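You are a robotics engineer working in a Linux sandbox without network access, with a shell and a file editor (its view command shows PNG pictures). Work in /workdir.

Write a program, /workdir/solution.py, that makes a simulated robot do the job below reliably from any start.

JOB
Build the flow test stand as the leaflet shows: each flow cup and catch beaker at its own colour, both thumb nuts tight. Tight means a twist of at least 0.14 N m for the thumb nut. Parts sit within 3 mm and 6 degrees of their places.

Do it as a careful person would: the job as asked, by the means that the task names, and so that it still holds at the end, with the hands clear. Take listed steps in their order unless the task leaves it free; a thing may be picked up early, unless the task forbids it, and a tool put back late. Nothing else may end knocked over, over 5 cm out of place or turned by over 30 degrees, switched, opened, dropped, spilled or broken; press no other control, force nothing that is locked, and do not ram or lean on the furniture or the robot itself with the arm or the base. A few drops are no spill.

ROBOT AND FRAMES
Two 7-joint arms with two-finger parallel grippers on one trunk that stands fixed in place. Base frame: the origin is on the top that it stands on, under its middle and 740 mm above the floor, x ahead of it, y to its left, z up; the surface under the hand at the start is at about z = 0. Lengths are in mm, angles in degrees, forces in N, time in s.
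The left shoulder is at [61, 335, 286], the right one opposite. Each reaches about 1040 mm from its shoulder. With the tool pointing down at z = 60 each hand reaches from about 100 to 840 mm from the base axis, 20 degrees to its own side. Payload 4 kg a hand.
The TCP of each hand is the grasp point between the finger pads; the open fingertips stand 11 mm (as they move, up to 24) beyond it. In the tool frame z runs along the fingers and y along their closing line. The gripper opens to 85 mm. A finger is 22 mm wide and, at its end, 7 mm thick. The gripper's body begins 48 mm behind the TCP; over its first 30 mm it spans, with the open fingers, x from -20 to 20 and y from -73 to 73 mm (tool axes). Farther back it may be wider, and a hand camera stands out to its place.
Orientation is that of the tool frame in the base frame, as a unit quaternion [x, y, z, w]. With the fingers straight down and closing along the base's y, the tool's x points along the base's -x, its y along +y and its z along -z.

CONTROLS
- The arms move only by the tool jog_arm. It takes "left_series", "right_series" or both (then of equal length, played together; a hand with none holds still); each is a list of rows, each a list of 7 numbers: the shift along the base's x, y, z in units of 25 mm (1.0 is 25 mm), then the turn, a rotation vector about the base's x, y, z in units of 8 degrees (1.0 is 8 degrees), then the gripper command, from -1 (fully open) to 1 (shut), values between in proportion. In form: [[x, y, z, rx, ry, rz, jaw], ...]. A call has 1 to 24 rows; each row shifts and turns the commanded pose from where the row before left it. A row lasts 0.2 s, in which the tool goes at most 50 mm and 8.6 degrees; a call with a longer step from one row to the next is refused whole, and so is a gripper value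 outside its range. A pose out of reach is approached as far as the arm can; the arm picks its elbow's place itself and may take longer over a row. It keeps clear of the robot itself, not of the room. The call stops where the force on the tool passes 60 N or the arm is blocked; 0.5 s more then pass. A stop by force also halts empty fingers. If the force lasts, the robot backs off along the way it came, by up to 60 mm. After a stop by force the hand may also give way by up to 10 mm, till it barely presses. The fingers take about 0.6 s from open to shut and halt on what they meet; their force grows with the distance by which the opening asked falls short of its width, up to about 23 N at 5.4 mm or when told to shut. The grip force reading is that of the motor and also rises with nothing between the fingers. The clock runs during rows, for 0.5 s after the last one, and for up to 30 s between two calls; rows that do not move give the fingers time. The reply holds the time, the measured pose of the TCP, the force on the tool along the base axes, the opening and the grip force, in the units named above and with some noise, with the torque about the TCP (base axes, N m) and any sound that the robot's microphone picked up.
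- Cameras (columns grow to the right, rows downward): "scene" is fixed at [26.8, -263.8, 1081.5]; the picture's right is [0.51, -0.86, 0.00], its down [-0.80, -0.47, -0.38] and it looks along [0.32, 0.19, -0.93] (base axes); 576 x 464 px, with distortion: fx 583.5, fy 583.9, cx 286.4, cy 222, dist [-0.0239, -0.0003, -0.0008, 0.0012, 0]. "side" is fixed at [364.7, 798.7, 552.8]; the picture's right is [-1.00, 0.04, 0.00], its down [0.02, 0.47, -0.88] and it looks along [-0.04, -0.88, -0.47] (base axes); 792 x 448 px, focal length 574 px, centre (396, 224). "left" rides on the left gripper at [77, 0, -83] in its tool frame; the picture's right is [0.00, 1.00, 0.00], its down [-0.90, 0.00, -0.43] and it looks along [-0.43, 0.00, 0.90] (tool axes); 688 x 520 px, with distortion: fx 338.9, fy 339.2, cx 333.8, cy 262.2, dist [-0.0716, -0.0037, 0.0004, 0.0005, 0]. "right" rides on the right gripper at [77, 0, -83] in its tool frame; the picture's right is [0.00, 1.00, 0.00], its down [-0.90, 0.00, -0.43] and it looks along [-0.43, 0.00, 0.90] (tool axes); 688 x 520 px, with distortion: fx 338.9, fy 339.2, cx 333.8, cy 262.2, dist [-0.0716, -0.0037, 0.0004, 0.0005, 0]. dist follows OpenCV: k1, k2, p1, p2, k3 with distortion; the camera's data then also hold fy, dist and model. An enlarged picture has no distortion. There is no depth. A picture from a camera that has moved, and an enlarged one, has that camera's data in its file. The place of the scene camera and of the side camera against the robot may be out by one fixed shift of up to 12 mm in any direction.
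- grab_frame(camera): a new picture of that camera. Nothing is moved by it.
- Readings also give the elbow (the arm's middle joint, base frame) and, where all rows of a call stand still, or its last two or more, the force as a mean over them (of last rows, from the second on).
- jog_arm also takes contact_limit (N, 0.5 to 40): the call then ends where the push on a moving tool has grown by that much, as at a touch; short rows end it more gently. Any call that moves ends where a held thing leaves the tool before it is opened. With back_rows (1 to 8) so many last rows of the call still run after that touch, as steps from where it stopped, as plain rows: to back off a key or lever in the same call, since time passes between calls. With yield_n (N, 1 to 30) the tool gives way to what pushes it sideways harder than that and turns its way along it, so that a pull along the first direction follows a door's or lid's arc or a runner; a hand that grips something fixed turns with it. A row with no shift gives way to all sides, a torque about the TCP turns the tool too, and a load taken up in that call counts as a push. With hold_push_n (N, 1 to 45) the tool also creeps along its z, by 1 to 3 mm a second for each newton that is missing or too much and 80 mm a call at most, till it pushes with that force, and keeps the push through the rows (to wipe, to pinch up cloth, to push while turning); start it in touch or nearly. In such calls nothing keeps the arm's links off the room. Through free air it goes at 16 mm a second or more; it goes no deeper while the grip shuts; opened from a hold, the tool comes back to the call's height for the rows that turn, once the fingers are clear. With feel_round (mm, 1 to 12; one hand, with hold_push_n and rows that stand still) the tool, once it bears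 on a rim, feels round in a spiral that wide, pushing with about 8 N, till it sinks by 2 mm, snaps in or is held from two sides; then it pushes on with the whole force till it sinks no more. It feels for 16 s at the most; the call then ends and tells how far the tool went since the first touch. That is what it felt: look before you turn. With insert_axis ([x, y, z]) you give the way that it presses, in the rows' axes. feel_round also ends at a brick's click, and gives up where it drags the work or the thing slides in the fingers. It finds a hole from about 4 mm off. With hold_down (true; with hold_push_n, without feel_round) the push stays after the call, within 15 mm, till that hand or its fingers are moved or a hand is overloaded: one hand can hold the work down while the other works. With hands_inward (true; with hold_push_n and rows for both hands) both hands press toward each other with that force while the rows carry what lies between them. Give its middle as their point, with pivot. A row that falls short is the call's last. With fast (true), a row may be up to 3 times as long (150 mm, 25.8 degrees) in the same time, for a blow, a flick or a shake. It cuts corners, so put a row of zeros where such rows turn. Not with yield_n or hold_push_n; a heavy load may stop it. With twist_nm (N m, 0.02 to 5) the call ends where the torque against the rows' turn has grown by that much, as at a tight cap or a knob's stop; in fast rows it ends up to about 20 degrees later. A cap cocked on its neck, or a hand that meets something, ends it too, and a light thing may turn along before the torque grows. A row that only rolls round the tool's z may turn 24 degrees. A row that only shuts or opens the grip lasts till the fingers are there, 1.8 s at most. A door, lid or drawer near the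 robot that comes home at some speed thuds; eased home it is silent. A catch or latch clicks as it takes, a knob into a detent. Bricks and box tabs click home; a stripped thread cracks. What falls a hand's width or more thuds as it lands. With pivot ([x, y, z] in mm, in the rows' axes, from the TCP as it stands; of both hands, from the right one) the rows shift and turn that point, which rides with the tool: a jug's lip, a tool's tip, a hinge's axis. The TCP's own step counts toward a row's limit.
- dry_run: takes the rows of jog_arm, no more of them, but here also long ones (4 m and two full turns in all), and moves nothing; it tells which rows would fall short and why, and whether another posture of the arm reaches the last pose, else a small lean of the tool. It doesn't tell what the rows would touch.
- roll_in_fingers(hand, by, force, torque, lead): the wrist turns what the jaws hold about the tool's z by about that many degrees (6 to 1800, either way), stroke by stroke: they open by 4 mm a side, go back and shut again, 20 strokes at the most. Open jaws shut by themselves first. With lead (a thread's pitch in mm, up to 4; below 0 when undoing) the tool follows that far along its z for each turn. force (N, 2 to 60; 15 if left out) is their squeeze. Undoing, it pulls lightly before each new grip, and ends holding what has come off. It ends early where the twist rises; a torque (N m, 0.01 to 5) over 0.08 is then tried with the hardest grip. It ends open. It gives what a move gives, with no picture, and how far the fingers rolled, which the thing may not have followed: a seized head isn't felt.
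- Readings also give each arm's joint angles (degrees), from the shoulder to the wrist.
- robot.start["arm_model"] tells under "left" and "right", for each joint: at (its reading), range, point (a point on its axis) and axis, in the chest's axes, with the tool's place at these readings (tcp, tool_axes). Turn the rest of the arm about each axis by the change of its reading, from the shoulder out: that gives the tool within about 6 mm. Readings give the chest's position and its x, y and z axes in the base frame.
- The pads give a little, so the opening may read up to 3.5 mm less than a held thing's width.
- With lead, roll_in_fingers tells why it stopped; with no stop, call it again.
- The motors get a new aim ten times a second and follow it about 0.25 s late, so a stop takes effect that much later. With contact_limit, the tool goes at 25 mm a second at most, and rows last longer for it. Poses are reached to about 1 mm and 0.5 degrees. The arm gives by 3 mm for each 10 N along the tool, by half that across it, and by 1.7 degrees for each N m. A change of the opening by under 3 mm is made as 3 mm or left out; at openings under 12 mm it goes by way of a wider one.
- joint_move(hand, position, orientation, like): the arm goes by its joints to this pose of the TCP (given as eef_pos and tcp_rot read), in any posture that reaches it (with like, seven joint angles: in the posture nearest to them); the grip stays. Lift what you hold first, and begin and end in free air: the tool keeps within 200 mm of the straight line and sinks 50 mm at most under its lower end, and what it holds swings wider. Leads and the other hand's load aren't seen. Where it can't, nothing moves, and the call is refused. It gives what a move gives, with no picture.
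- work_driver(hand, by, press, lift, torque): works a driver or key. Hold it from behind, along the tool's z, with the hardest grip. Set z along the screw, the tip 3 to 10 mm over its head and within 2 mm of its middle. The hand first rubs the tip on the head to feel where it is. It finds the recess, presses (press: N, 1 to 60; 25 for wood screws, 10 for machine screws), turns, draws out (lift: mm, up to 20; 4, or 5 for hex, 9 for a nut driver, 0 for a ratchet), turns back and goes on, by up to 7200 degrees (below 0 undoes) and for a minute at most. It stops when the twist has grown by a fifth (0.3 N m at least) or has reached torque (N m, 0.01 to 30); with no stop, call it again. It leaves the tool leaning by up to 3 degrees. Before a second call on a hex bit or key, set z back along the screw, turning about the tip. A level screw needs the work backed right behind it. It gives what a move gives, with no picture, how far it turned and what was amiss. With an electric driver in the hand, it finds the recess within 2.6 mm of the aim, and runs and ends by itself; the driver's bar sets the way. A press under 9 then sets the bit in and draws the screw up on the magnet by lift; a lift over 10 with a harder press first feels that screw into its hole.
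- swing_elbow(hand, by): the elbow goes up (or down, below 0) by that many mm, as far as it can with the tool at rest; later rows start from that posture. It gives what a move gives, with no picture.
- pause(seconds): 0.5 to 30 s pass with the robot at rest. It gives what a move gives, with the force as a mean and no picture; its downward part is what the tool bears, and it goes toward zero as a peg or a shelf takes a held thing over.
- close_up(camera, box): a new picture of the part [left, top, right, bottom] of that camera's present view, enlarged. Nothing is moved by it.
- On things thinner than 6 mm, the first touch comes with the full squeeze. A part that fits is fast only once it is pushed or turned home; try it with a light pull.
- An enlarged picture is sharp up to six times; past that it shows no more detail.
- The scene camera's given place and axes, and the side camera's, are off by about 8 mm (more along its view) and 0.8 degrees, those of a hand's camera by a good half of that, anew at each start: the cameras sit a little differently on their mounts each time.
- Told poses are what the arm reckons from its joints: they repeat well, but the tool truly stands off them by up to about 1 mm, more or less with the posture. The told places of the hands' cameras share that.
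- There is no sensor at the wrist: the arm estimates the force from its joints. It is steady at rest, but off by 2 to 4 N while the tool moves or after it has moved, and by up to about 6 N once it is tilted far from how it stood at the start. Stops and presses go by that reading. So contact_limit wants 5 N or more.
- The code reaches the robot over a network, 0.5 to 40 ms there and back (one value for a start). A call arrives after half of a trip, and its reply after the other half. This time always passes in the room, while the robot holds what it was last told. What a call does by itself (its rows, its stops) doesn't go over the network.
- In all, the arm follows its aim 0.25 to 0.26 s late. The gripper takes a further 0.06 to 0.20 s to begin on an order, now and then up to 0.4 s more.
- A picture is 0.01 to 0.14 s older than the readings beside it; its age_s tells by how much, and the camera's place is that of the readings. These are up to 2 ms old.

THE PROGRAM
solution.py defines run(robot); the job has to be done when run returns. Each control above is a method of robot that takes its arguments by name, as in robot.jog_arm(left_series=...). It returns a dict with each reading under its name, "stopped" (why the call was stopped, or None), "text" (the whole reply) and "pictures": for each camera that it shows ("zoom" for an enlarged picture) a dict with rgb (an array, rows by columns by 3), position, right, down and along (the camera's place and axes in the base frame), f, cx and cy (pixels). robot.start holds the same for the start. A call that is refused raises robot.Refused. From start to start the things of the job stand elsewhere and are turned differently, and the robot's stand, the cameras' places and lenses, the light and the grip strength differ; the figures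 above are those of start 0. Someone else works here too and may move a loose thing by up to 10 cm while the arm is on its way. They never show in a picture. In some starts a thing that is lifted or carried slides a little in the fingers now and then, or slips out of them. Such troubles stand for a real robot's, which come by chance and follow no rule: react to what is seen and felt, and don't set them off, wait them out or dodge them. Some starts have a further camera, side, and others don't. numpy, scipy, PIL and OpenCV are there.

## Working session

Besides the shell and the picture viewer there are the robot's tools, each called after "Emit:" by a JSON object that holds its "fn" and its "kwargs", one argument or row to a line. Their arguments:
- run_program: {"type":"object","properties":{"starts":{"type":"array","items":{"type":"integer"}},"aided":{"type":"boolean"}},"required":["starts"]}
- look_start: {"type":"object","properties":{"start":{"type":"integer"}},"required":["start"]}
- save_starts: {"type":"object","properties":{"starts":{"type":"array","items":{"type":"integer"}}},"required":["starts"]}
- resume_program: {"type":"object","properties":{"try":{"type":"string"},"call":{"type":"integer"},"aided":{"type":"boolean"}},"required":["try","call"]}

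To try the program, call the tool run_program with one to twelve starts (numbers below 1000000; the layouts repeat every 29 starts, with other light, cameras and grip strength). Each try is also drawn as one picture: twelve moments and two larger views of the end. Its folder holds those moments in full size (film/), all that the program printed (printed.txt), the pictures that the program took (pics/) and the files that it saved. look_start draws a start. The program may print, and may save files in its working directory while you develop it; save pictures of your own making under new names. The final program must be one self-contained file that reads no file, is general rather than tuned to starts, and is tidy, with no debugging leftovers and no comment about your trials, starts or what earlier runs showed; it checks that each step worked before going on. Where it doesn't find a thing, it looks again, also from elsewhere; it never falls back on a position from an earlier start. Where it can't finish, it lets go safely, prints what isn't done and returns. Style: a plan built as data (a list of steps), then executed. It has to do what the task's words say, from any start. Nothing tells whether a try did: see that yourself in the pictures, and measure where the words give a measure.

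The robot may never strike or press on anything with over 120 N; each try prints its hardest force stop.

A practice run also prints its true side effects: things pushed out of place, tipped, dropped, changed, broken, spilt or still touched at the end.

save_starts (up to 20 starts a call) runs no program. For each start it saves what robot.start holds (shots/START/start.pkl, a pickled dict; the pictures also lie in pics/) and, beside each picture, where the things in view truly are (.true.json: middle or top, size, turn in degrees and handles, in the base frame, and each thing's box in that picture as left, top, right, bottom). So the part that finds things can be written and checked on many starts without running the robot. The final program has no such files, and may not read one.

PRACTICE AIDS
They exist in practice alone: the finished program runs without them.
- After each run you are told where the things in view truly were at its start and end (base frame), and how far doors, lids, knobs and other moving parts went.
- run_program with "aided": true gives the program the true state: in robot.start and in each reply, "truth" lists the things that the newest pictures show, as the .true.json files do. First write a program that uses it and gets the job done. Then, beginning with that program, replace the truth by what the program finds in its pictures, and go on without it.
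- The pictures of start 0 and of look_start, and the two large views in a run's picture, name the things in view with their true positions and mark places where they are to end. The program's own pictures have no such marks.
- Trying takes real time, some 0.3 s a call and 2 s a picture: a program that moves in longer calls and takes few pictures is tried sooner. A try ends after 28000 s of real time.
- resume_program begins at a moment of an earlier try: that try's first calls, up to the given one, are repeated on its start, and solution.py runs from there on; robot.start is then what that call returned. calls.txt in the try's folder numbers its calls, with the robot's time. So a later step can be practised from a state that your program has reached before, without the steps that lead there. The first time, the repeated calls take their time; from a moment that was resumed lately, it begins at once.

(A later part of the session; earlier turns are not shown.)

```bash
cd /workdir && cat src/g_*.py
```

```text
# ---------------------------------------------------------------------------------------------
# Moving the arms
# ---------------------------------------------------------------------------------------------

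DOWN = turn(Y, 180)
PARKED = np.array([0.0, -10, 0, 95, 0, 25, 0])
TRAVEL_GAP, LINK_GAP = 18.0, 12.0
OPEN_TABLE = Box((-220, 140), (-430, 430), (-1000, 2000))
HALF_STEP = np.array([0.55, 0.55, 0.9, 0.28, 0.28, 0.28])


class Setback(Exception):
    """Something did not go as planned; the step may be tried again."""


class Refusal(Setback):
    """The robot has turned a call down."""


class Mishap(Setback):
    """Something was dropped or bumped, so what is built may have been disturbed."""


class Hand:
    """One arm with its gripper: the last readings, what it holds and how its camera truly sits."""

    def __init__(self, start, side):
        self.side, self.arm = side, Arm(start, side)
        self.mount = frame()
        self.opening = FULL_OPENING
        self.load, self.hold, self.origin = None, frame(), None
        self.read(start)
        self.told_camera = inverse(self.pose) @ View(start["pictures"][side]).told
        self.blank = View(start["pictures"][side], self)

    def read(self, reply):
        self.posture = np.array(reply[self.side + "_joint angles"], float)
        self.pose = frame(Rotation.from_quat(reply[self.side + "_tcp_rot"]).as_matrix(), reply[self.side + "_eef_pos"])
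        self.width = float(np.clip(reply[self.side + "_grip_width"], 0, FULL_OPENING))
        if self.load:
            self.load.pose = self.pose @ self.hold

    def lose(self):
        """Notes that the load is no longer in the fingers, and returns it."""
        part, self.load = self.load, None
        part.forget()
        return part

    def is_at(self, posture):
        """Whether the tool and the elbow are where this posture has them."""
        (joints, wanted), _, (tool, goal) = self.arm.forward(np.array([self.posture, posture]))
        return norm(motion_between(tool, goal)) < 4 and norm(joints - wanted).max() < 60

    def spheres(self):
        """The gripper and its load as spheres in the tool frame."""
        spheres = gripper_spheres(round(max(self.width, self.opening)))
        if self.load:
            spheres = np.vstack([spheres, np.insert(apply(self.hold, self.load.shape.skin(12)), 3, 0, 1)])
        return spheres

    def body(self, posture):
        """The arm in a posture, as an obstacle for the other arm."""
        centres, radii = self.arm.link_spheres(posture)
        head = apply(self.arm.forward(posture)[2], np.array([[0, 0, -25], [25, 0, -110], [20, 0, -185]]))
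        return Thing(Shape(Balls(np.vstack([centres, head]), np.append(radii, [75, 90, 75]))), frame())

    def as_it_stands(self):
        """The arm and its load as obstacles."""
        return [self.body(self.posture), *([self.load] if self.load else [])]

    def fingers(self):
        return Thing(gripper(round(self.width)), self.pose)


class Arms:
    """Moves both arms through the room without touching what is known to be in it."""

    def __init__(self, robot):
        self.robot = robot
        self.hands = [Hand(robot.start, side) for side in ("right", "left")]
        self.fixed, self.parts = {}, []
        self.haze = None
        self.random = np.random.default_rng(0)

    @property
    def stand(self):
        return self.fixed["base"].pose

    def other(self, hand):
        return self.hands[hand is self.hands[0]]

    def call(self, control, **arguments):
        try:
            reply = getattr(self.robot, control)(**arguments)
        except self.robot.Refused as refusal:
            raise Refusal(f"{control} was refused: {refusal}") from None
        for hand in self.hands:
            before = hand.width
            hand.read(reply)
            if hand.load and (hand.width < 0.5 * before or "left the tool" in (reply["stopped"] or "")):
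                raise Mishap(f"the {hand.lose().kind.name} slipped out of the fingers")
        return reply

    def scenery(self, but=()):
        """The fixed things, the parts that stand about, and the haze in which parts not yet found may stand."""
        but = [*but, *(hand.load for hand in self.hands), None]
        things = [*self.fixed.values(), *self.parts, self.haze, POLE, *(hand.arm.column for hand in self.hands)]
        return [thing for thing in things if thing not in but and thing.pose is not None]

    def obstacles(self, hand, but=()):
        """All that a hand has to avoid once the other arm is parked."""
        return self.scenery(but) + [self.other(hand).body(PARKED), BEHIND_POLE]

    def link_gaps(self, hand, postures, things):
        centres, radii = hand.arm.link_spheres(postures)
        return clearance([thing for thing in things if thing is not hand.arm.column], centres, radii).min(-1) - LINK_GAP

    def gaps(self, hand, postures, things):
        """The room around the arm, the gripper and its load in each posture."""
        spheres = hand.spheres()
        tool = clearance(things, apply(hand.arm.forward(postures)[2], spheres[:, :3]), spheres[:, 3], TRAVEL_GAP + 5)
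        return np.minimum(tool.min(-1), self.link_gaps(hand, postures, things))

    def postures(self, hand, goals, things, near=None):
        """For each goal, the most comfortable posture that has room for the links, and its discomfort."""
        rough = hand.arm.rough_postures(goals)
        margin = hand.arm.margin(rough)
        discomfort = abs(rough[..., 2]) / 60 + abs(rough[..., 4]) / 180 + np.maximum(25 - margin, 0) / 15
        discomfort += np.maximum(abs(rough[..., 0]) - 90, 0) / 20 + (0 if near is None else norm(rough - near) / 200)
        usable = margin > JOINT_MARGIN + 2
        usable[usable] = self.link_gaps(hand, rough[usable], things) > 10
        discomfort = np.where(usable, discomfort, np.inf)
        best = np.nan_to_num(rough[np.arange(len(goals)), discomfort.argmin(1)])
        postures = hand.arm.follow(best, goals, 4)
        return postures, np.where(hand.arm.margin(postures) > JOINT_MARGIN, discomfort.min(1), np.inf)

    def vias(self, arm, ends):
        """Postures that a way between two others might lead through: above the ends, near the tool's straight line, and any."""
        tools, shares = arm.forward(ends)[2], self.random.uniform(0, 1, (150, 1))
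        between = ends[0] + shares * (ends[1] - ends[0])
        lifted = arm.follow(ends, shift(np.outer([40, 90, 160, 240], Z))[:, None] @ tools).reshape(-1, 7)
        line = tools[0, :3, 3] + shares * (tools[1] - tools[0])[:3, 3] + self.random.uniform((-70, -70, 0), (70, 70, 150), (150, 3))
        direct = arm.follow(between, frame(arm.forward(between)[2][:, :3, :3], line))
        scattered = between + self.random.normal([0, -12, 0, 0, 0, 0, 0], [20, 20, 20, 20, 20, 25, 30], (150, 7))
        vias = np.vstack([lifted, np.where(np.arange(150)[:, None] % 2, direct, scattered)])
        return vias[arm.margin(vias) > 3]

    def exposure(self, arm, postures):
        """How bad a place the tool is in for carrying something: high up, or away from the open part of the table."""
        places = apply(inverse(self.stand), arm.forward(postures)[2][..., :3, 3])
        return (places[..., 2] / 150) ** 2 + np.maximum(OPEN_TABLE.distance(places), 0) / 20

    def route(self, hand, goal, detour):
        """Postures that lead to the goal by straight joint moves with room all the way; none if no way is found."""
        things, ends = self.scenery() + self.other(hand).as_it_stands(), np.array([hand.posture, goal])
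        vias = self.vias(hand.arm, ends)
        nodes = np.vstack([ends, vias[self.gaps(hand, vias, things) > 8][:55]])
        wanted = np.minimum(self.gaps(hand, nodes, things) - 1.5, TRAVEL_GAP)
        moves = nodes - nodes[:, None]
        lengths = norm(moves * [1, 1, 0.6, 0.8, 0.4, 0.4, 0.15]) + 15
        risks = [self.exposure(hand.arm, nodes[:, None] + share * moves) if hand.load else 0 for share in (0.2, 0.5, 0.8)]
        costs, checked = lengths * (1 + np.mean(risks, 0)), set()
        costs[0, 1] *= not detour
        while True:
            distances, before = dijkstra(costs, indices=0, return_predecessors=True)
            if np.isinf(distances[1]):
                return []
            path = [1]
            while path[0]:
                path.insert(0, before[path[0]])
            for a, b in zip(path, path[1:]):
                if (a, b) not in checked:
                    share = spread(0, 1, 1.3 / lengths[a, b])
                    tight = np.minimum(wanted[a] + share * lengths[a, b], wanted[b] + (1 - share) * lengths[a, b])
                    gaps = self.gaps(hand, nodes[a] + share[:, None] * moves[a, b], things)
                    if (gaps < np.minimum((tight + min(wanted[a], wanted[b])) / 2, TRAVEL_GAP)).any():
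                        costs[a, b] = costs[b, a] = 0
                        break
                    checked.add((a, b))
            else:
                return nodes[path[1:]]

    def travel(self, hand, goal):
        """Takes the arm to a posture through free air, after parking the other."""
        if hand.is_at(goal):
            return
        if goal is not PARKED:
            self.travel(self.other(hand), PARKED)
        if not any(self.try_route(hand, goal, detour) for detour in (False, True) * 3):
            raise Setback(f"the {hand.side} arm has no free way")

    def try_route(self, hand, goal, detour=False):
        """Takes the arm to a posture if a way is found and the arm keeps to it."""
        route = self.route(hand, goal, detour)
        return len(route) > 0 and all(self.swing(hand, hand.posture, posture) for posture in route)

    def swing(self, hand, start, end):
        """A straight joint move, in pieces so short that the tool cannot stray. Tells whether it ended as meant."""
        first, middle, last = hand.arm.forward(np.array([start, (start + end) / 2, end]))[2]
        if norm((middle - (first + last) / 2)[:3, 3]) > 45 or abs(end - start)[:6].max() > 75:
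            return self.swing(hand, start, (start + end) / 2) and self.swing(hand, (start + end) / 2, end)
        with suppress(Refusal):
            reply = self.call("joint_move", hand=hand.side, position=last[:3, 3].tolist(),
                              orientation=Rotation.from_matrix(last[:3, :3]).as_quat().tolist(), like=end.tolist())
            if reply["stopped"] and not hand.is_at(end):
                raise Mishap(f"the {hand.side} arm stopped on its way: {reply['stopped']}")
        return hand.is_at(end)

    def rows(self, hand, rows, **options):
        """Plays rows of motions (mm and degrees) with the fingers at the hand's opening."""
        jaw = float(np.clip(1 - 2 * hand.opening / FULL_OPENING, -1, 1))
        series = [(np.asarray(row) / [25, 25, 25, 8, 8, 8]).tolist() + [jaw] for row in rows]
        for first in range(0, len(series), 24):
            reply = self.call("jog_arm", **{hand.side + "_series": series[first:first + 24]}, **options)
            if reply["stopped"]:
                break
        return reply

    def jog(self, hand, goal, step=20.0, rest=0, **options):
        """Moves the tool straight to a pose. Tells whether it got there without being stopped."""
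        motion = motion_between(hand.pose, goal)
        count = int(max(norm(motion[:3]) / step, norm(motion[3:]) / min(step / 2, 7))) + 1
        postures = np.array([hand.posture, hand.arm.follow(hand.posture, goal, 8)])
        if hand.arm.margin(postures[1]) < 1:
            raise Setback(f"the {hand.side} arm is at the end of its reach")
        now, then = self.link_gaps(hand, postures, self.scenery())
        if then < min(now - 1, -LINK_GAP / 2):
            raise Setback(f"the {hand.side} arm would come too close to something")
        return not self.rows(hand, [motion / count] * count + [np.zeros(6)] * rest, **options)["stopped"]

    def home_in(self, hand, goal):
        """Takes the tool to a pose close by, as nearly as the arm's smallest steps allow."""
        self.jog(hand, goal, rest=2)
        for _ in range(3):
            left = motion_between(hand.pose, goal)
            if (abs(left) > HALF_STEP).any():
                self.rows(hand, [np.clip(left, -5, 5) * (abs(left) > HALF_STEP), np.zeros(6), np.zeros(6)])

    def grip(self, hand, opening):
        hand.opening = float(np.clip(opening, 0, FULL_OPENING))
        self.rows(hand, [np.zeros(6)])

    def look(self, hand):
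        return View(self.robot.grab_frame(camera=hand.side)["pictures"][hand.side], hand)

    def look_from(self, hand, posture, opening=FULL_OPENING):
        self.travel(hand, posture)
        hand.opening = opening
        self.rows(hand, [np.zeros(6)] * (2 if hand.load or abs(opening - hand.width) < 3 else 5))
        return self.look(hand)

    def sees(self, cameras, spots, more=()):
        """For each camera pose and spot, whether the camera shows it past the fingers and the big things."""
        blank = self.hands[0].blank
        pixels = blank.lens(apply(inverse(cameras), spots))
        free = (~blank.covered_by([blank.fingers], 5)).astype(np.uint8)
        seen = blank.shows(pixels, 30) & (blank.sample(free, pixels) > 0)
        eyes, spots = np.broadcast_arrays(cameras[:, None, :3, 3], spots)
        big = [self.fixed["leaflet"], self.fixed["sill"], POLE, *(hand.arm.column for hand in self.hands), *more]
        seen[seen] = in_sight(eyes[seen], spots[seen], big, 5, 12.0)
        return seen

    def sides_seen(self, cameras, spots):
        """For each camera pose and spot, from which of six sides the camera sees it: five around it, or above."""
        sight = cameras[:, None, :3, 3] - spots
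        steep = angle_between(sight, Z)
        sector = np.where(steep < 12, 5, np.arctan2(sight[..., 1], sight[..., 0]) * 2.5 / np.pi % 5).astype(int)
        return (self.sees(cameras, spots) & (steep < 50))[..., None] & (sector[..., None] == np.arange(6))

    def side_view(self, hand, spots, across):
        """Takes the hand to where its camera sees the spots along a level direction, as nearly as it can.

        The other arm stays where it is. Tells whether there was such a place.
        """
        other, middle = self.other(hand), spots.mean(0)
        heading, steep, distance, roll = grid(range(0, 360, 20), (35, 48, 60), (200, 260, 320), range(0, 360, 45)).T
        cameras = (shift(middle) @ turn(Z, heading) @ turn(Y, steep) @ shift(np.outer(distance, Z))
                   @ turn(X, 180) @ turn(Z, roll) @ turn(X, -12))
        tools, things, spheres = cameras @ inverse(hand.told_camera), self.scenery() + other.as_it_stands() + [BEHIND_POLE], hand.spheres()
        postures, costs = self.postures(hand, tools, things)
        usable = np.isfinite(costs)
        usable[usable] = clearance(things, apply(tools[usable], spheres[:, :3]), spheres[:, 3]).min(1, initial=30) > 25
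        if not usable.any():
            return False
        marks = apply(self.stand, grid((SQUARE_X, 0), list(STATIONS.values()), [BASE_TOP]))
        held = [other.fingers(), *([other.load] if other.load else [])]
        seen = 0.7 * self.sees(cameras[usable], spots, held[:1]).mean(1) + 0.3 * self.sees(cameras[usable], marks, held).mean(1)
        squareness = abs(cameras[usable, :3, 2] @ across)
        costs = costs[usable] / 2 + 12 * (1 - seen) + 6 * (1 - squareness) + distance[usable] / 60
        for index in np.argsort(costs)[:5]:
            if seen[index] > 0.5 and self.try_route(hand, postures[usable][index]):
                self.rows(hand, [np.zeros(6)] * 2)
                return True
        return False

    def vantage_points(self, spots, height, pitch, most, earlier=()):
        """Hands and postures from which, together with earlier views, each spot is seen from several sides."""
        low, high = spots.min(0) - pitch, spots.max(0) + pitch
        places = grid(middles(low[0], high[0], pitch), middles(low[1], high[1], pitch), [height])
        tools = (shift(places)[:, None] @ turn(Z, np.arange(0, 360, 45)) @ DOWN).reshape(-1, 4, 4)
        options, cameras, costs = [], [], []
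        for hand in self.hands:
            things, spheres = self.obstacles(hand), hand.spheres()
            postures, discomfort = self.postures(hand, tools, things)
            usable = np.isfinite(discomfort)
            usable[usable] = clearance(things, apply(tools[usable], spheres[:, :3]), spheres[:, 3]).min(1) > 25
            options += [(hand, posture) for posture in postures[usable]]
            cameras += list(tools[usable] @ hand.told_camera)
            costs += list(discomfort[usable] + norm(tools[usable, :3, 3] - hand.arm.shoulder) / 300 + 2 * hand.is_at(PARKED))
        if not options:
            return []
        sides = self.sides_seen(np.array(cameras + [view.pose for view in earlier]), spots)
        chosen, sides, covered = [], sides[:len(options)], sides[len(options):].any(0)
        for _ in range(most):
            worth = np.array([1, 1, 0.7, 0.15, 0.03, 0.01, 0])[covered.sum(1)]
            gains = (sides & ~covered).any(2) @ worth / (1 + 0.05 * np.array(costs))
            if gains.max() > 0:
                chosen.append(options[gains.argmax()])
                covered |= sides[gains.argmax()]
        return sorted(chosen, key=lambda option: (option[0].is_at(PARKED), option[0].side, option[1][6]))
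```

```bash
cd /workdir && cat src/h_*.py
```

```text
# ---------------------------------------------------------------------------------------------
# Choosing a grip that suits both the place where a part lies and the place where it is to go
# ---------------------------------------------------------------------------------------------

Grip = namedtuple("Grip", "tool width standoff cost")
Station = namedtuple("Station", "cost tool opening way posture")
Carry = namedtuple("Carry", "cost hand grip pick place")

LEAST_GAP, GOOD_GAP = 1.5, 7.0
HEADROOM, HOVER, SLACK = 45.0, 8.0, 7.0
SIDEWAYS = turn(Z, np.arange(0, 360, 30))[:, :3, 0]


@lru_cache(None)
def grips(kind):
    """The ways to hold a part at its bands, for many leans and depths of the fingers: tool poses in its frame."""
    skin, found = kind.shape.skin(3), []
    for band, lean in product(kind.bands, range(-165, 181, 15)):
        tip, axis = fingertip(band.width), middles(band.low, band.high, 0.5)
        heights = spread(band.low - 5, band.high + 5, max(2.5, len(axis) / 14)) if lean % 180 else spread(band.low, band.high, 2)
        for z, depth in product(heights, (-3, -1, 1, 3, 5, 8, 12) if lean % 180 else (2,)):
            tool = shift(z * Z) @ turn(Z, band.spin) @ turn(Y, lean) @ DOWN @ shift((depth - tip) * Z)
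            across, _, along = apply(inverse(tool), np.outer(axis, Z)).T
            padded = (abs(across) < 10) & (along < tip - 1) & (along > tip - 35)
            local = apply(inverse(tool), skin)
            if padded.sum() >= 9 and gripper(round(band.width) + 6).distance(local, 5).min() > 2.2:
                inset = np.minimum(tip - along, 11 - abs(across))[padded].max()
                firmness = min(padded.sum() / min(len(axis), 36), 1) + min(inset, 8) / 8
                standoff = tip - local[abs(local[:, 0]) < 30, 2].min() + 35
                found.append(Grip(tool, band.width, standoff, 2 * (2 - firmness) + (band.high - z) / 80 + band.cost))
    return found


def spins(kind):
    """The turns about its own axis that make no difference to a part."""
    return turn(Z, np.arange(0, 360, 15 if kind.round else 180))


def slant_cost(tools):
    slant = angle_between(tools[..., :3, 2], -Z)
    return np.where(slant < 92, slant / 60 + (slant / 55) ** 2, np.inf)


def along(way, step=12.0):
    """Offsets all along a way that starts at zero and leads through the given offsets."""
    corners = np.vstack([np.zeros(3), way])
    return np.vstack([a + np.outer(spread(0, 1, step / norm(b - a)), b - a) for a, b in zip(corners, corners[1:])])


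def is_free(part, way, things):
    """Whether the part can go along a way without meeting things, and with more room the higher it gets."""
    skin, offsets = apply(part.pose, part.shape.skin(6)), along(way, 6)
    gaps = clearance(things, skin + offsets[:, None]).min(1)
    return (gaps > np.minimum(min(gaps[0], 0) - 1.5 + np.maximum(offsets[:, 2] - 35, 0) / 4, 8)).all()


def ways_out(part, things):
    """Ways along which the part comes free: straight up if it can, else aside first."""
    up = (part.kind.entry + HEADROOM + 10) * Z
    if is_free(part, [up], things):
        return [np.array([up])]
    ways = (np.array([reach * side + rise * Z, reach * side + up])
            for reach, rise in ((12, 20), (35, 25), (35, 3), (80, 3)) for side in SIDEWAYS)
    return list(islice((way for way in ways if is_free(part, way, things)), 4))


class Planner(Arms):
    """Works out how to take a part from where it is to a seat."""

    def __init__(self, robot):
        super().__init__(robot)
        self.failures, self.least_gap = [], LEAST_GAP

    def tightness(self, tools, opening, way, things, leeway=0.0):
        """What it costs that the gripper comes close to things along a way; infinite where it has no room."""
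        spheres, least = gripper_spheres(round(opening)), self.least_gap - leeway
        floors = [self.fixed["table"], self.fixed["board"]]
        points = apply(tools, spheres[:, :3])
        gaps = np.where(clearance(floors, points, spheres[:, 3], 5).min(1) > least, GOOD_GAP, least)
        others = [thing for thing in things if thing not in floors]
        for offsets in np.broadcast_to(way, (len(tools), *way.shape[-2:])).swapaxes(0, 1):
            free = gaps > least
            room = clearance(others, points[free] + offsets[free, None], spheres[:, 3], GOOD_GAP)
            gaps[free] = np.minimum(gaps[free], room.min(1, initial=GOOD_GAP))
        return np.where(gaps > least, 4 * (1 - gaps / GOOD_GAP) ** 2, np.inf)

    def blindness(self, tools, things, standoff=0.0):
        """What it costs that things block the camera's view of the place to grip, from so far back."""
        line = np.linspace(self.hands[0].told_camera[:3, 3] - standoff * Z, 10 * Z, 12)[:-4]
        return 3.0 * (clearance(things, apply(tools, line), 0, 8).min(1) < 8)

    def failures_near(self, tools, hands):
        """How often work has gone wrong for one of the hands at or near each tool pose."""
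        offsets = tools[:, None] - np.reshape([tool for hand, tool in self.failures if hand in hands], (-1, 4, 4))
        return np.exp(-(norm(offsets[..., :3, 3]) / 25) ** 2 - np.square(offsets[..., :3, :3]).sum((2, 3))).sum(1)

    def best_station(self, hand, stations, entries, things, near=None):
        """The cheapest of the stations that the arm can work at, with its posture at the entry to it."""
        if not stations:
            return None
        tools = np.array([station.tool for station in stations])
        postures, discomfort = self.postures(hand, tools, things, near)
        costs = discomfort + [station.cost for station in stations] + 2.5 * self.failures_near(tools, [hand])
        for index in np.argsort(costs)[:min(np.isfinite(costs).sum(), 6)]:
            station = stations[index]
            ends = hand.arm.follow(postures[index], shift([entries[index], *station.way]) @ station.tool, 8)
            if hand.arm.margin(ends).min() > JOINT_MARGIN and self.link_gaps(hand, ends, things).min() > 3:
                return station._replace(cost=costs[index], posture=ends[0])
        return None

    def picks(self, part, grip, ways, things):
        """The tool poses with room to reach in, close on the part and draw it out; and the way in to each."""
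        tools = part.pose @ spins(part.kind) @ grip.tool
        tools = tools[np.isfinite(slant_cost(tools))]
        shut = slant_cost(tools) + self.tightness(tools, grip.width, np.zeros((1, 3)), things)
        tools, shut = tools[np.isfinite(shut)], shut[np.isfinite(shut)]
        if not len(tools):
            return [], []
        entries = -grip.standoff * tools[:, :3, 2]
        openings = np.minimum(grip.width + np.array([22, 14, 7]), FULL_OPENING)
        reaching = [self.tightness(tools, opening, entries[:, None] * spread(0, 1, 0.2)[:, None], things) + narrow
                    for opening, narrow in zip(openings, (0, 0.4, 1.2))]
        drawing = [self.tightness(tools, grip.width, along(way, 25)[1:], things) for way in ways]
        costs = shut + np.min(reaching, 0) + np.min(drawing, 0) + self.blindness(tools, things, grip.standoff)
        usable = np.flatnonzero(np.isfinite(costs) & (self.failures_near(tools, self.hands) < 2.2))
        return [Station(costs[i], tools[i], openings[np.argmin(reaching, 0)[i]], ways[np.argmin(drawing, 0)[i]], None)
                for i in usable], entries[usable]

    def places(self, kind, seats, tool, width, things):
        """The tool poses with room to lower the part into one of the seats and let go; and the way in to each."""
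        tools = (seats[:, None] @ spins(kind) @ tool).reshape(-1, 4, 4)
        tools = tools[np.isfinite(slant_cost(tools))]
        if not len(tools):
            return [], []
        way = np.array([(kind.entry + HEADROOM) * Z])
        costs = slant_cost(tools) + self.tightness(tools, width + SLACK, along(way, 20), things)
        costs += sum(self.blindness(shift(height * Z) @ tools, things) for height in (0, kind.entry + HOVER)) / 2
        stations = [Station(cost, tool, width + SLACK, way, None) for cost, tool in zip(costs, tools) if np.isfinite(cost)]
        return stations, [way[0]] * len(stations)

    def plan_carry(self, part, seats):
        """The best way found to carry the part to one of the seats, or None."""
        things, options = self.scenery([part]), grips(part.kind)
        ways = ways_out(part, things)
        spun = spins(part.kind) @ np.array([grip.tool for grip in options])[:, None]
        corners = np.array([grid([-11, 11], [-grip.width / 2, grip.width / 2], [fingertip(grip.width)]) for grip in options])

        def least_cost(poses):
            tools = poses[:, None, None] @ spun
            tips = apply(inverse(self.stand) @ tools, corners[:, None])
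            return np.where((tips[..., 2] > ground(tips) + self.least_gap).all(-1), slant_cost(tools), np.inf).min((0, 2))

        bounds = least_cost(part.pose[None]) + least_cost(seats) + [grip.cost for grip in options]
        best = Carry(np.inf, None, None, None, None)
        for index in np.argsort(bounds)[:300 if ways else 0]:
            if bounds[index] + 2 >= best.cost:
                break
            grip = options[index]
            picks = self.picks(part, grip, ways, things)
            places = picks[0] and self.places(part.kind, seats, grip.tool, grip.width, things)
            for hand in self.hands if places else ():
                around = self.obstacles(hand, [part])
                pick = self.best_station(hand, *picks, around)
                place = pick and self.best_station(hand, *places, around, pick.posture)
                if place:
                    carry = Carry(grip.cost + pick.cost + place.cost + 0.3 * hand.is_at(PARKED), hand, grip, pick, place)
                    best = min(best, carry, key=lambda carry: carry.cost)
        return best if best.hand else None

    def stops(self, part, near):
        """Stacks of poses in which the part can rest on flat ground with room around it, best on its way to a point."""
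        reach = norm(part.shape.bounds.high[1:])
        spots = grid(spread(-260, 300, 20), spread(-500, 500, 20), [0.0])
        heights = ground(spots[:, None] + grid([-reach, 0, reach], [-reach, 0, reach], [0]))
        spots[:, 2] = heights.max(1)
        spots = apply(self.stand, spots[(np.ptp(heights, axis=1) == 0) & (spots[:, 2] < BASE_TOP)])
        things = self.scenery([part, self.fixed["table"], self.fixed["board"]])
        room = clearance(things, spots[:, None] + np.outer([10, 80, 150], Z), 0, reach + 60).min(1) - reach
        detour = norm(spots - near) + norm(spots - part.position)
        merit = 4 * room - detour / 2 - np.maximum(200 - spots[:, 0], 0) - OPEN_TABLE.distance(apply(inverse(self.stand), spots)).clip(0)
        merit[(room < 15) | (norm((spots - part.position)[:, :2]) < 60)] = -np.inf
        for _ in range(6):
            if np.isfinite(merit).any():
                spot = spots[merit.argmax()]
                merit[norm(spots - spot) < 110] = -np.inf
                for rest in range(part.kind.safe_rests):
                    yield shift(spot) @ turn(Z, np.arange(0, 360, 45)) @ set_down(part.kind, rest)

    def plan_relay(self, part, seat):
        """A carry to a free spot from which the part can be taken on to its seat, or at least is better placed."""
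        origin, relays, makeshift = part.pose, [], None
        for stops in self.stops(part, seat[:3, 3]):
            for _ in range(3):
                carry = len(stops) and len(relays) < 3 and self.plan_carry(part, stops)
                if not carry:
                    break
                part.pose = carry.place.tool @ inverse(carry.grip.tool)
                onward, stop, part.pose = self.plan_carry(part, seat[None]), part.pose, origin
                if onward:
                    relays.append(carry._replace(cost=carry.cost + onward.cost))
                    break
                if not makeshift or stop[2, 2] > makeshift[0] + 0.1:
                    makeshift = stop[2, 2], carry
                stops = stops[[unlikeness(part.kind, stop, other) > 50 for other in stops]]
        return min(relays, key=lambda carry: carry.cost, default=makeshift and makeshift[1])

    def plan_removal(self, part):
        """A carry that takes a part out of the way to a free spot, or None."""
        return next(filter(None, (self.plan_carry(part, stops) for stops in self.stops(part, part.position))), None)

    def plan_drag(self, part):
        """A hand, and the station from which its shut fingers can draw a flat part into the open; or None."""
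        things, skin = self.scenery([part]), apply(part.pose, part.shape.skin(6))
        flat = (clearance([part], skin[:, None] + 7 * SIDEWAYS - 2 * Z).max(1) < 0) & (skin[:, 2] < skin[:, 2].min() + 25)
        tips = skin[flat & (clearance([part], skin + 2 * Z) > 1)]
        tools = (shift(tips)[:, None] @ turn(Z, np.arange(0, 360, 45)) @ DOWN @ shift(-fingertip(0) * Z)).reshape(-1, 4, 4)
        slides = [slide for slide in 60 * SIDEWAYS if len(tips) and is_free(part, [slide], things)]
        for slide in sorted(slides, key=lambda slide: -clearance(things, skin + slide + 60 * Z, 0, 60).min()):
            way, entry = np.array([slide, slide + HEADROOM * Z]), 2 * HEADROOM * Z
            costs = self.tightness(tools, 0, np.vstack([along([entry]), along(way)]), things)
            costs += norm(tools[:, :3, 3] - part.position) / 20
            stations = [Station(cost, tool, 0, way, None) for cost, tool in zip(costs, tools) if np.isfinite(cost)]
            for hand in self.hands:
                station = self.best_station(hand, stations, [entry] * len(stations), self.obstacles(hand, [part]))
                if station:
                    return hand, station
        return None

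    def hinders(self, neighbours, part, seat):
        """Whether a part that is hard to get at could be carried off if these neighbours were gone."""
        parts, self.parts = self.parts, [other for other in self.parts if other not in neighbours]
        carry, self.parts = self.plan_carry(part, seat[None]) or self.plan_removal(part), parts
        return carry is not None
```

```bash
cd /workdir && sed -n 1,300p src/i_*.py
```

```text
# ---------------------------------------------------------------------------------------------
# Finding out where things are
# ---------------------------------------------------------------------------------------------

FIRM, SLID = (0.15, 0.6, 0.1, 0.2, 0.1, 0.2), (4, 0.6, 4, 0.3, 6, 0.3)
PADS = 12 * Z


class Surveyor(Planner):
    """Keeps track of the stand and the parts by looking at them."""

    def survey(self):
        """Finds the stand, how the hands' cameras sit, and the parts."""
        pictures = self.robot.start["pictures"]
        for _ in range(3):
            matches = [match_stand(View(pictures[camera])) for camera in ("left", "right", "scene")]
            score, stand = max(matches, key=lambda match: match[0] + 0.25 * (match is not matches[2] and match[0] > 0.55))
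            if score > 0.35:
                break
            pictures = {camera: self.robot.grab_frame(camera=camera)["pictures"][camera] for camera in ("left", "right", "scene")}
        else:
            raise Setback("the base of the stand is not to be seen")
        self.fixed = furniture(stand)
        self.haze = Thing(Shape(Box((-400, 400), (-600, 600), (0, 130))), stand)
        turned = {hand: self.calibration_views(hand) for hand in self.hands}
        views = self.look_over(self.table_spots(), 270, 100, 12)
        stands = [calibrate(hand, self.stand, turned[hand], [view for view in views if view.hand is hand])[0]
                  for hand in self.hands]
        self.fixed = furniture(displaced(stands[0], motion_between(*stands) / 2))
        self.find_on_table(views + sum(turned.values(), []))
        self.haze = None

    def calibration_views(self, hand):
        """Calibrates a hand's camera on the base, and returns the views that it took for that."""
        for place in ((-15, 0, 175), (-15, 40, 190), (-15, -40, 190), (-50, 0, 210)):
            tool = self.stand @ shift(place) @ turn(Z, [180]) @ DOWN
            (posture,), (discomfort,) = self.postures(hand, tool, self.obstacles(hand))
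            if np.isfinite(discomfort):
                views = [self.look_from(hand, np.append(posture[:6], roll)) for roll in (-120, 0, 120)]
                stand, support = calibrate(hand, self.stand, views)
                if support > 0.45:
                    self.fixed = furniture(stand)
                    return views
        raise Setback(f"the {hand.side} camera does not show the base clearly")

    def table_spots(self, middle=(0, 0), reach=1000):
        spots = grid(spread(-320, 320, 40), spread(-560, 560, 40), [20.0])
        spots = apply(self.stand, spots[(abs(spots[:, :2] - middle[:2]) < reach).all(1)])
        return spots[clearance([POLE, *(hand.arm.column for hand in self.hands)], spots) > 5]

    def look_over(self, spots, height, pitch, count, earlier=()):
        return [self.look_from(*vantage) for vantage in self.vantage_points(spots, height, pitch, count, earlier)]

    def missing(self):
        return [part for part in self.parts if part.pose is None]

    def find_in(self, views, middle=(0, 0), reach=1000):
        """Looks for the missing parts in a square of the table. The big ones go first, as they hide others."""
        area = np.clip([np.subtract(middle[:2], reach), np.add(middle[:2], reach)], (-380, -596), (380, 596))
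        for kinds in ([BRIDGE], [PLATE], None):
            missing = [part for part in self.missing() if (part.kind in kinds if kinds else part.kind not in (BRIDGE, PLATE))]
            known = [thing for thing in self.scenery([self.haze]) if thing not in self.fixed.values()]
            if missing:
                find_parts(missing, views, self.stand, self.fixed, known, area)

    def find_on_table(self, views):
        self.find_in(views)
        for height in (230, 190):
            if self.missing():
                views += self.look_over(self.table_spots(), height, 80, 5, views)
                self.find_in(views)

    def search(self, part):
        """Looks for a part around where it was last seen, then all over the table."""
        if part.last_seen is not None:
            middle, views = apply(inverse(self.stand), part.last_seen[None])[0], []
            for reach, height in ((130, 200), (220, 240)):
                if part.pose is None:
                    views += self.look_over(self.table_spots(middle, reach), height, 70, 4, views)
                    self.find_in(views, middle, reach + 40)
        if part.pose is None:
            self.find_on_table(self.look_over(self.table_spots(), 270, 100, 12))
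        part.last_seen = None

    def confirm(self, part, view):
        """Corrects the pose of a part that lies loose from a close view, and from earlier ones unless it has moved."""
        kind, things = part.kind, self.scenery([part])

        def fitted(views):
            pose = best_look_alike(kind, sight(kind, part.pose, views, things), views, things).pose
            return fit(Thing(kind.shape, settled(kind, pose, things)), [view], things, (3, 3, 0.1, 0.2, 0.2, 0.5), (2, 1.3, 0.8))

        part.views = [view, *part.views[:4]]
        result = fitted(part.views)
        if result.edges < 20:
            return
        if result.support < 0.7 and len(part.views) > 1:
            alone = fitted([view])
            if alone.support > result.support + 0.1:
                result, part.views = alone, [view]
        if result.support < 0.45:
            part.forget()
            raise Setback(f"the {kind.name} is not where it was")
        part.pose = twin(kind, settled(kind, result.pose, things), part.pose)

    def is_gone(self, part, view):
        """Whether the view shows the place of a part well, and the part is not there."""
        result = fit(part, [view], self.scenery(), (2, 2, 0.3, 3, 3, 3), (3, 2, 1.3))
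        return result.edges > 60 and result.support < 0.3

    def measure_hold(self, hand, views):
        """Finds how the load sits in the fingers. It counts as having slid only if that explains the views better."""
        part, tool = hand.load, views[0].told @ inverse(hand.told_camera)

        def fitted(hold, doubt):
            return fit(Thing(part.shape, tool @ hold), views, [hand.fingers(), *self.scenery()], doubt,
                       (3, 2, 1.3, 0.8, 0.6, 0.5), tool[:3, :3])

        def merit(result):
            return result.support - 0.02 * norm((inverse(tool) @ result.pose - hand.hold)[:3, 3])

        def best_slide(slides):
            starts = [shift((x, 0, z) + PADS) @ turn(Y, angle) @ shift(-PADS) @ hand.hold for x, z, angle in slides]
            return max((fitted(start, SLID) for start in starts), key=merit)

        firm = fitted(hand.hold, FIRM)
        if firm.edges < 20:
            return
        slid = best_slide(product([0], [0], (0, -4, 4)))
        if max(firm.support, slid.support) < 0.65:
            slid = max(slid, best_slide(product((-7, 0, 7), (-4, 4, 12), (-15, -5, 5, 15))), key=merit)
        result = slid if slid.support > firm.support + (0.05 if len(views) == 1 else -0.02) else firm
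        if result.support < 0.3:
            raise Setback(f"the {part.kind.name} cannot be made out in the fingers")
        hand.hold = inverse(tool) @ result.pose
        part.pose = hand.pose @ hand.hold

    def find_base(self, view):
        """Fits the base to a view. How that has it off its place is the error of the arm that took the view."""
        others = [thing for hand in self.hands for thing in (hand.load, hand.fingers()) if thing]
        doubt = np.array([0.3, 0.3, 0.2, 0.005, 0.005, 0.05])
        result = fit(self.fixed["base"], [view], self.scenery() + others, doubt, (3, 2, 1.3, 0.8, 0.6))
        return result if result.support > 0.45 and result.edges > 60 else Fit(self.stand, 0, 0, np.diag(doubt ** -2))

    def look_together(self, hands):
        """A view from each hand, all moved so that they agree with the first on the base.

        Also returns how far the base is off its place there, and for each view how well it tells that.
        """
        views = [self.look(hand) for hand in hands]
        bases = [self.find_base(view) for view in views]
        for view, base in zip(views, bases):
            view.move(bases[0].pose @ inverse(base.pose))
        return views, bases[0].pose @ inverse(self.stand), [base.information for base in bases]

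    def against_base(self, part, views, certainties):
        """Where a held part is against the base. Each view has its say as far as it shows both."""
        things = [*self.scenery(), *(hand.fingers() for hand in self.hands)]
        fits = [fit(part, [view], things, (0.5, 0.5, 0.2, 0.3, 0.3, 0.3), (2, 1.3, 0.8, 0.6, 0.5)) for view in views]
        weights = [np.linalg.inv(np.linalg.inv(result.information) + np.linalg.inv(certainty))
                   for result, certainty in zip(fits, certainties)]
        pulls = [weight @ motion_between(part.pose, result.pose) for weight, result in zip(weights, fits)]
        return displaced(part.pose, np.linalg.solve(sum(weights), sum(pulls)))

    def refit(self, part, views, drift):
        """Finds where a built-in part stands within the play of its seat."""
        others = [Thing(thing.shape, drift @ thing.pose) for thing in self.scenery([part])]
        others += [hand.load for hand in self.hands if hand.load]
        doubt = (1, 1, 0.05, 0.005, 0.005, 0.3 if part.kind.is_long else 0.005)
        result = fit(Thing(part.shape, drift @ part.pose), views, others, doubt, (2, 1.3, 0.8, 0.6))
        if result.support > 0.5 and result.edges > 15:
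            part.pose = inverse(drift) @ result.pose
        elif result.support < 0.3 and result.edges > 60:
            raise Mishap(f"the {part.kind.name} is not to be seen in its place")


# ---------------------------------------------------------------------------------------------
# The work
# ---------------------------------------------------------------------------------------------

ATTEMPTS = 12
AIMS = [(0, 0), (0, 0), (0, 1), (0, -1), (1, 0), (-1, 0)]
WATCHED = (PLATE, BRIDGE, TIMER)
TOUCH = 9.0
TWIST, PITCH = 0.3, 1.0
MOST_LEAN = 2.5


class Builder(Surveyor):
    """Carries out the steps of a plan."""

    def __init__(self, robot, plan):
        super().__init__(robot)
        self.plan, self.done = plan, set()
        self.parts = [Part(step.kind, step.colour) for step in plan if step.action is Builder.put]
        self.built = {}

    def left_to_do(self):
        return [step for step in self.plan if step not in self.done]

    def loose(self):
        return [part for part in self.parts if part not in self.built.values()]

    def undo(self, place):
        """Counts the part at a place as loose again."""
        self.done -= {step for step in self.plan if step.place == place}
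        del self.built[place]

    def work(self):
        """Does the first step that is left, again and again, until none is left or one keeps failing."""
        setbacks = Counter()
        while self.left_to_do() and max(setbacks.values(), default=0) < ATTEMPTS:
            step = self.left_to_do()[0]
            setbacks[step] += not self.perform(step)

    def host(self, step):
        """The built-in part that carries the step's part, if it is not the base."""
        hosts = [place for place, part in self.built.items() if part.kind is step.host]
        return min(hosts, key=lambda place: norm(np.subtract(place, step.place)), default=None)

    def home(self, step):
        """Where the step's part belongs, given how the part that carries it stands."""
        host = self.host(step)
        if host is None:
            return self.stand @ shift(step.place)
        return twin(step.host, self.built[host].pose, self.stand) @ shift(np.subtract(step.place, host))

    def seat(self, step):
        """Where the step's part is let go."""
        return shift(step.kind.short * Z) @ self.home(step)

    def perform(self, step):
        """Tries a step. Tells whether it worked."""
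        try:
            step.action(self, step)
        except Setback as setback:
            print(f"{step.text}: {setback}")
            self.make_safe()
            if isinstance(setback, Mishap):
                with suppress(Setback):
                    self.inspect(step)
            return False
        self.done.add(step)
        return True

    def put(self, step):
        """Fetches a part, by way of a free spot if it lies awkwardly, and lowers it into its seat."""
        for _ in range(5):
            part, carry, direct = self.choose(step)
            if not carry:
                self.drag(part)
                continue
            try:
                if self.reach_for(part, carry):
                    if direct:
                        return self.insert(carry.hand, step, carry.place)
                    self.lay_down(carry.hand, carry.place)
            except Setback:
                self.failures += [(carry.hand, carry.pick.tool), (carry.hand, carry.place.tool)]
                raise
        raise Setback("the part could not be brought within reach")

    def choose(self, step):
        """The loose part to use, the way to carry it if there is one, and whether that leads straight to the seat."""
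        suitable = [part for part in self.loose() if (part.kind, part.colour) == (step.kind, step.colour)]
        for part in self.loose():
            if part.pose is None and (part.last_seen is not None or all(other.pose is None for other in suitable)):
                self.search(part)
        suitable = [part for part in suitable if part.pose is not None]
        if not suitable:
            raise Setback("the part is not to be found")
        seat = self.seat(step)
        for self.least_gap in (LEAST_GAP, 0.5):
            carries = [(self.plan_carry(part, seat[None]), part) for part in suitable]
            if any(carry for carry, _ in carries):
                carry, part = min((pair for pair in carries if pair[0]), key=lambda pair: pair[0].cost)
                return part, carry, True
            for part in suitable:
                carry = self.plan_relay(part, seat)
                if carry:
                    return part, carry, False
            part, neighbours = suitable[0], self.neighbours(suitable[0], 90)
            if neighbours and self.hinders(neighbours, part, seat):
                for count, neighbour in enumerate(neighbours, 1):
                    carry = self.hinders(neighbours[:count], part, seat) and self.plan_removal(neighbour)
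                    if carry:
                        return neighbour, carry, False
        return suitable[self.random.integers(len(suitable))], None, False

    def drag(self, part):
        """Draws a part that leaves no room for a grip into the open. It has to be looked for anew in any case."""
        hand, station = self.plan_drag(part) or (None, None)
        if not station:
            part.forget()
            self.failures.clear()
            raise Setback("no grip on the part has room")
        self.confirm(part, self.look_from(hand, station.posture, 0))
        if clearance([part], apply(station.tool, (fingertip(0) + 4) * Z[None]))[0] < 0:
```

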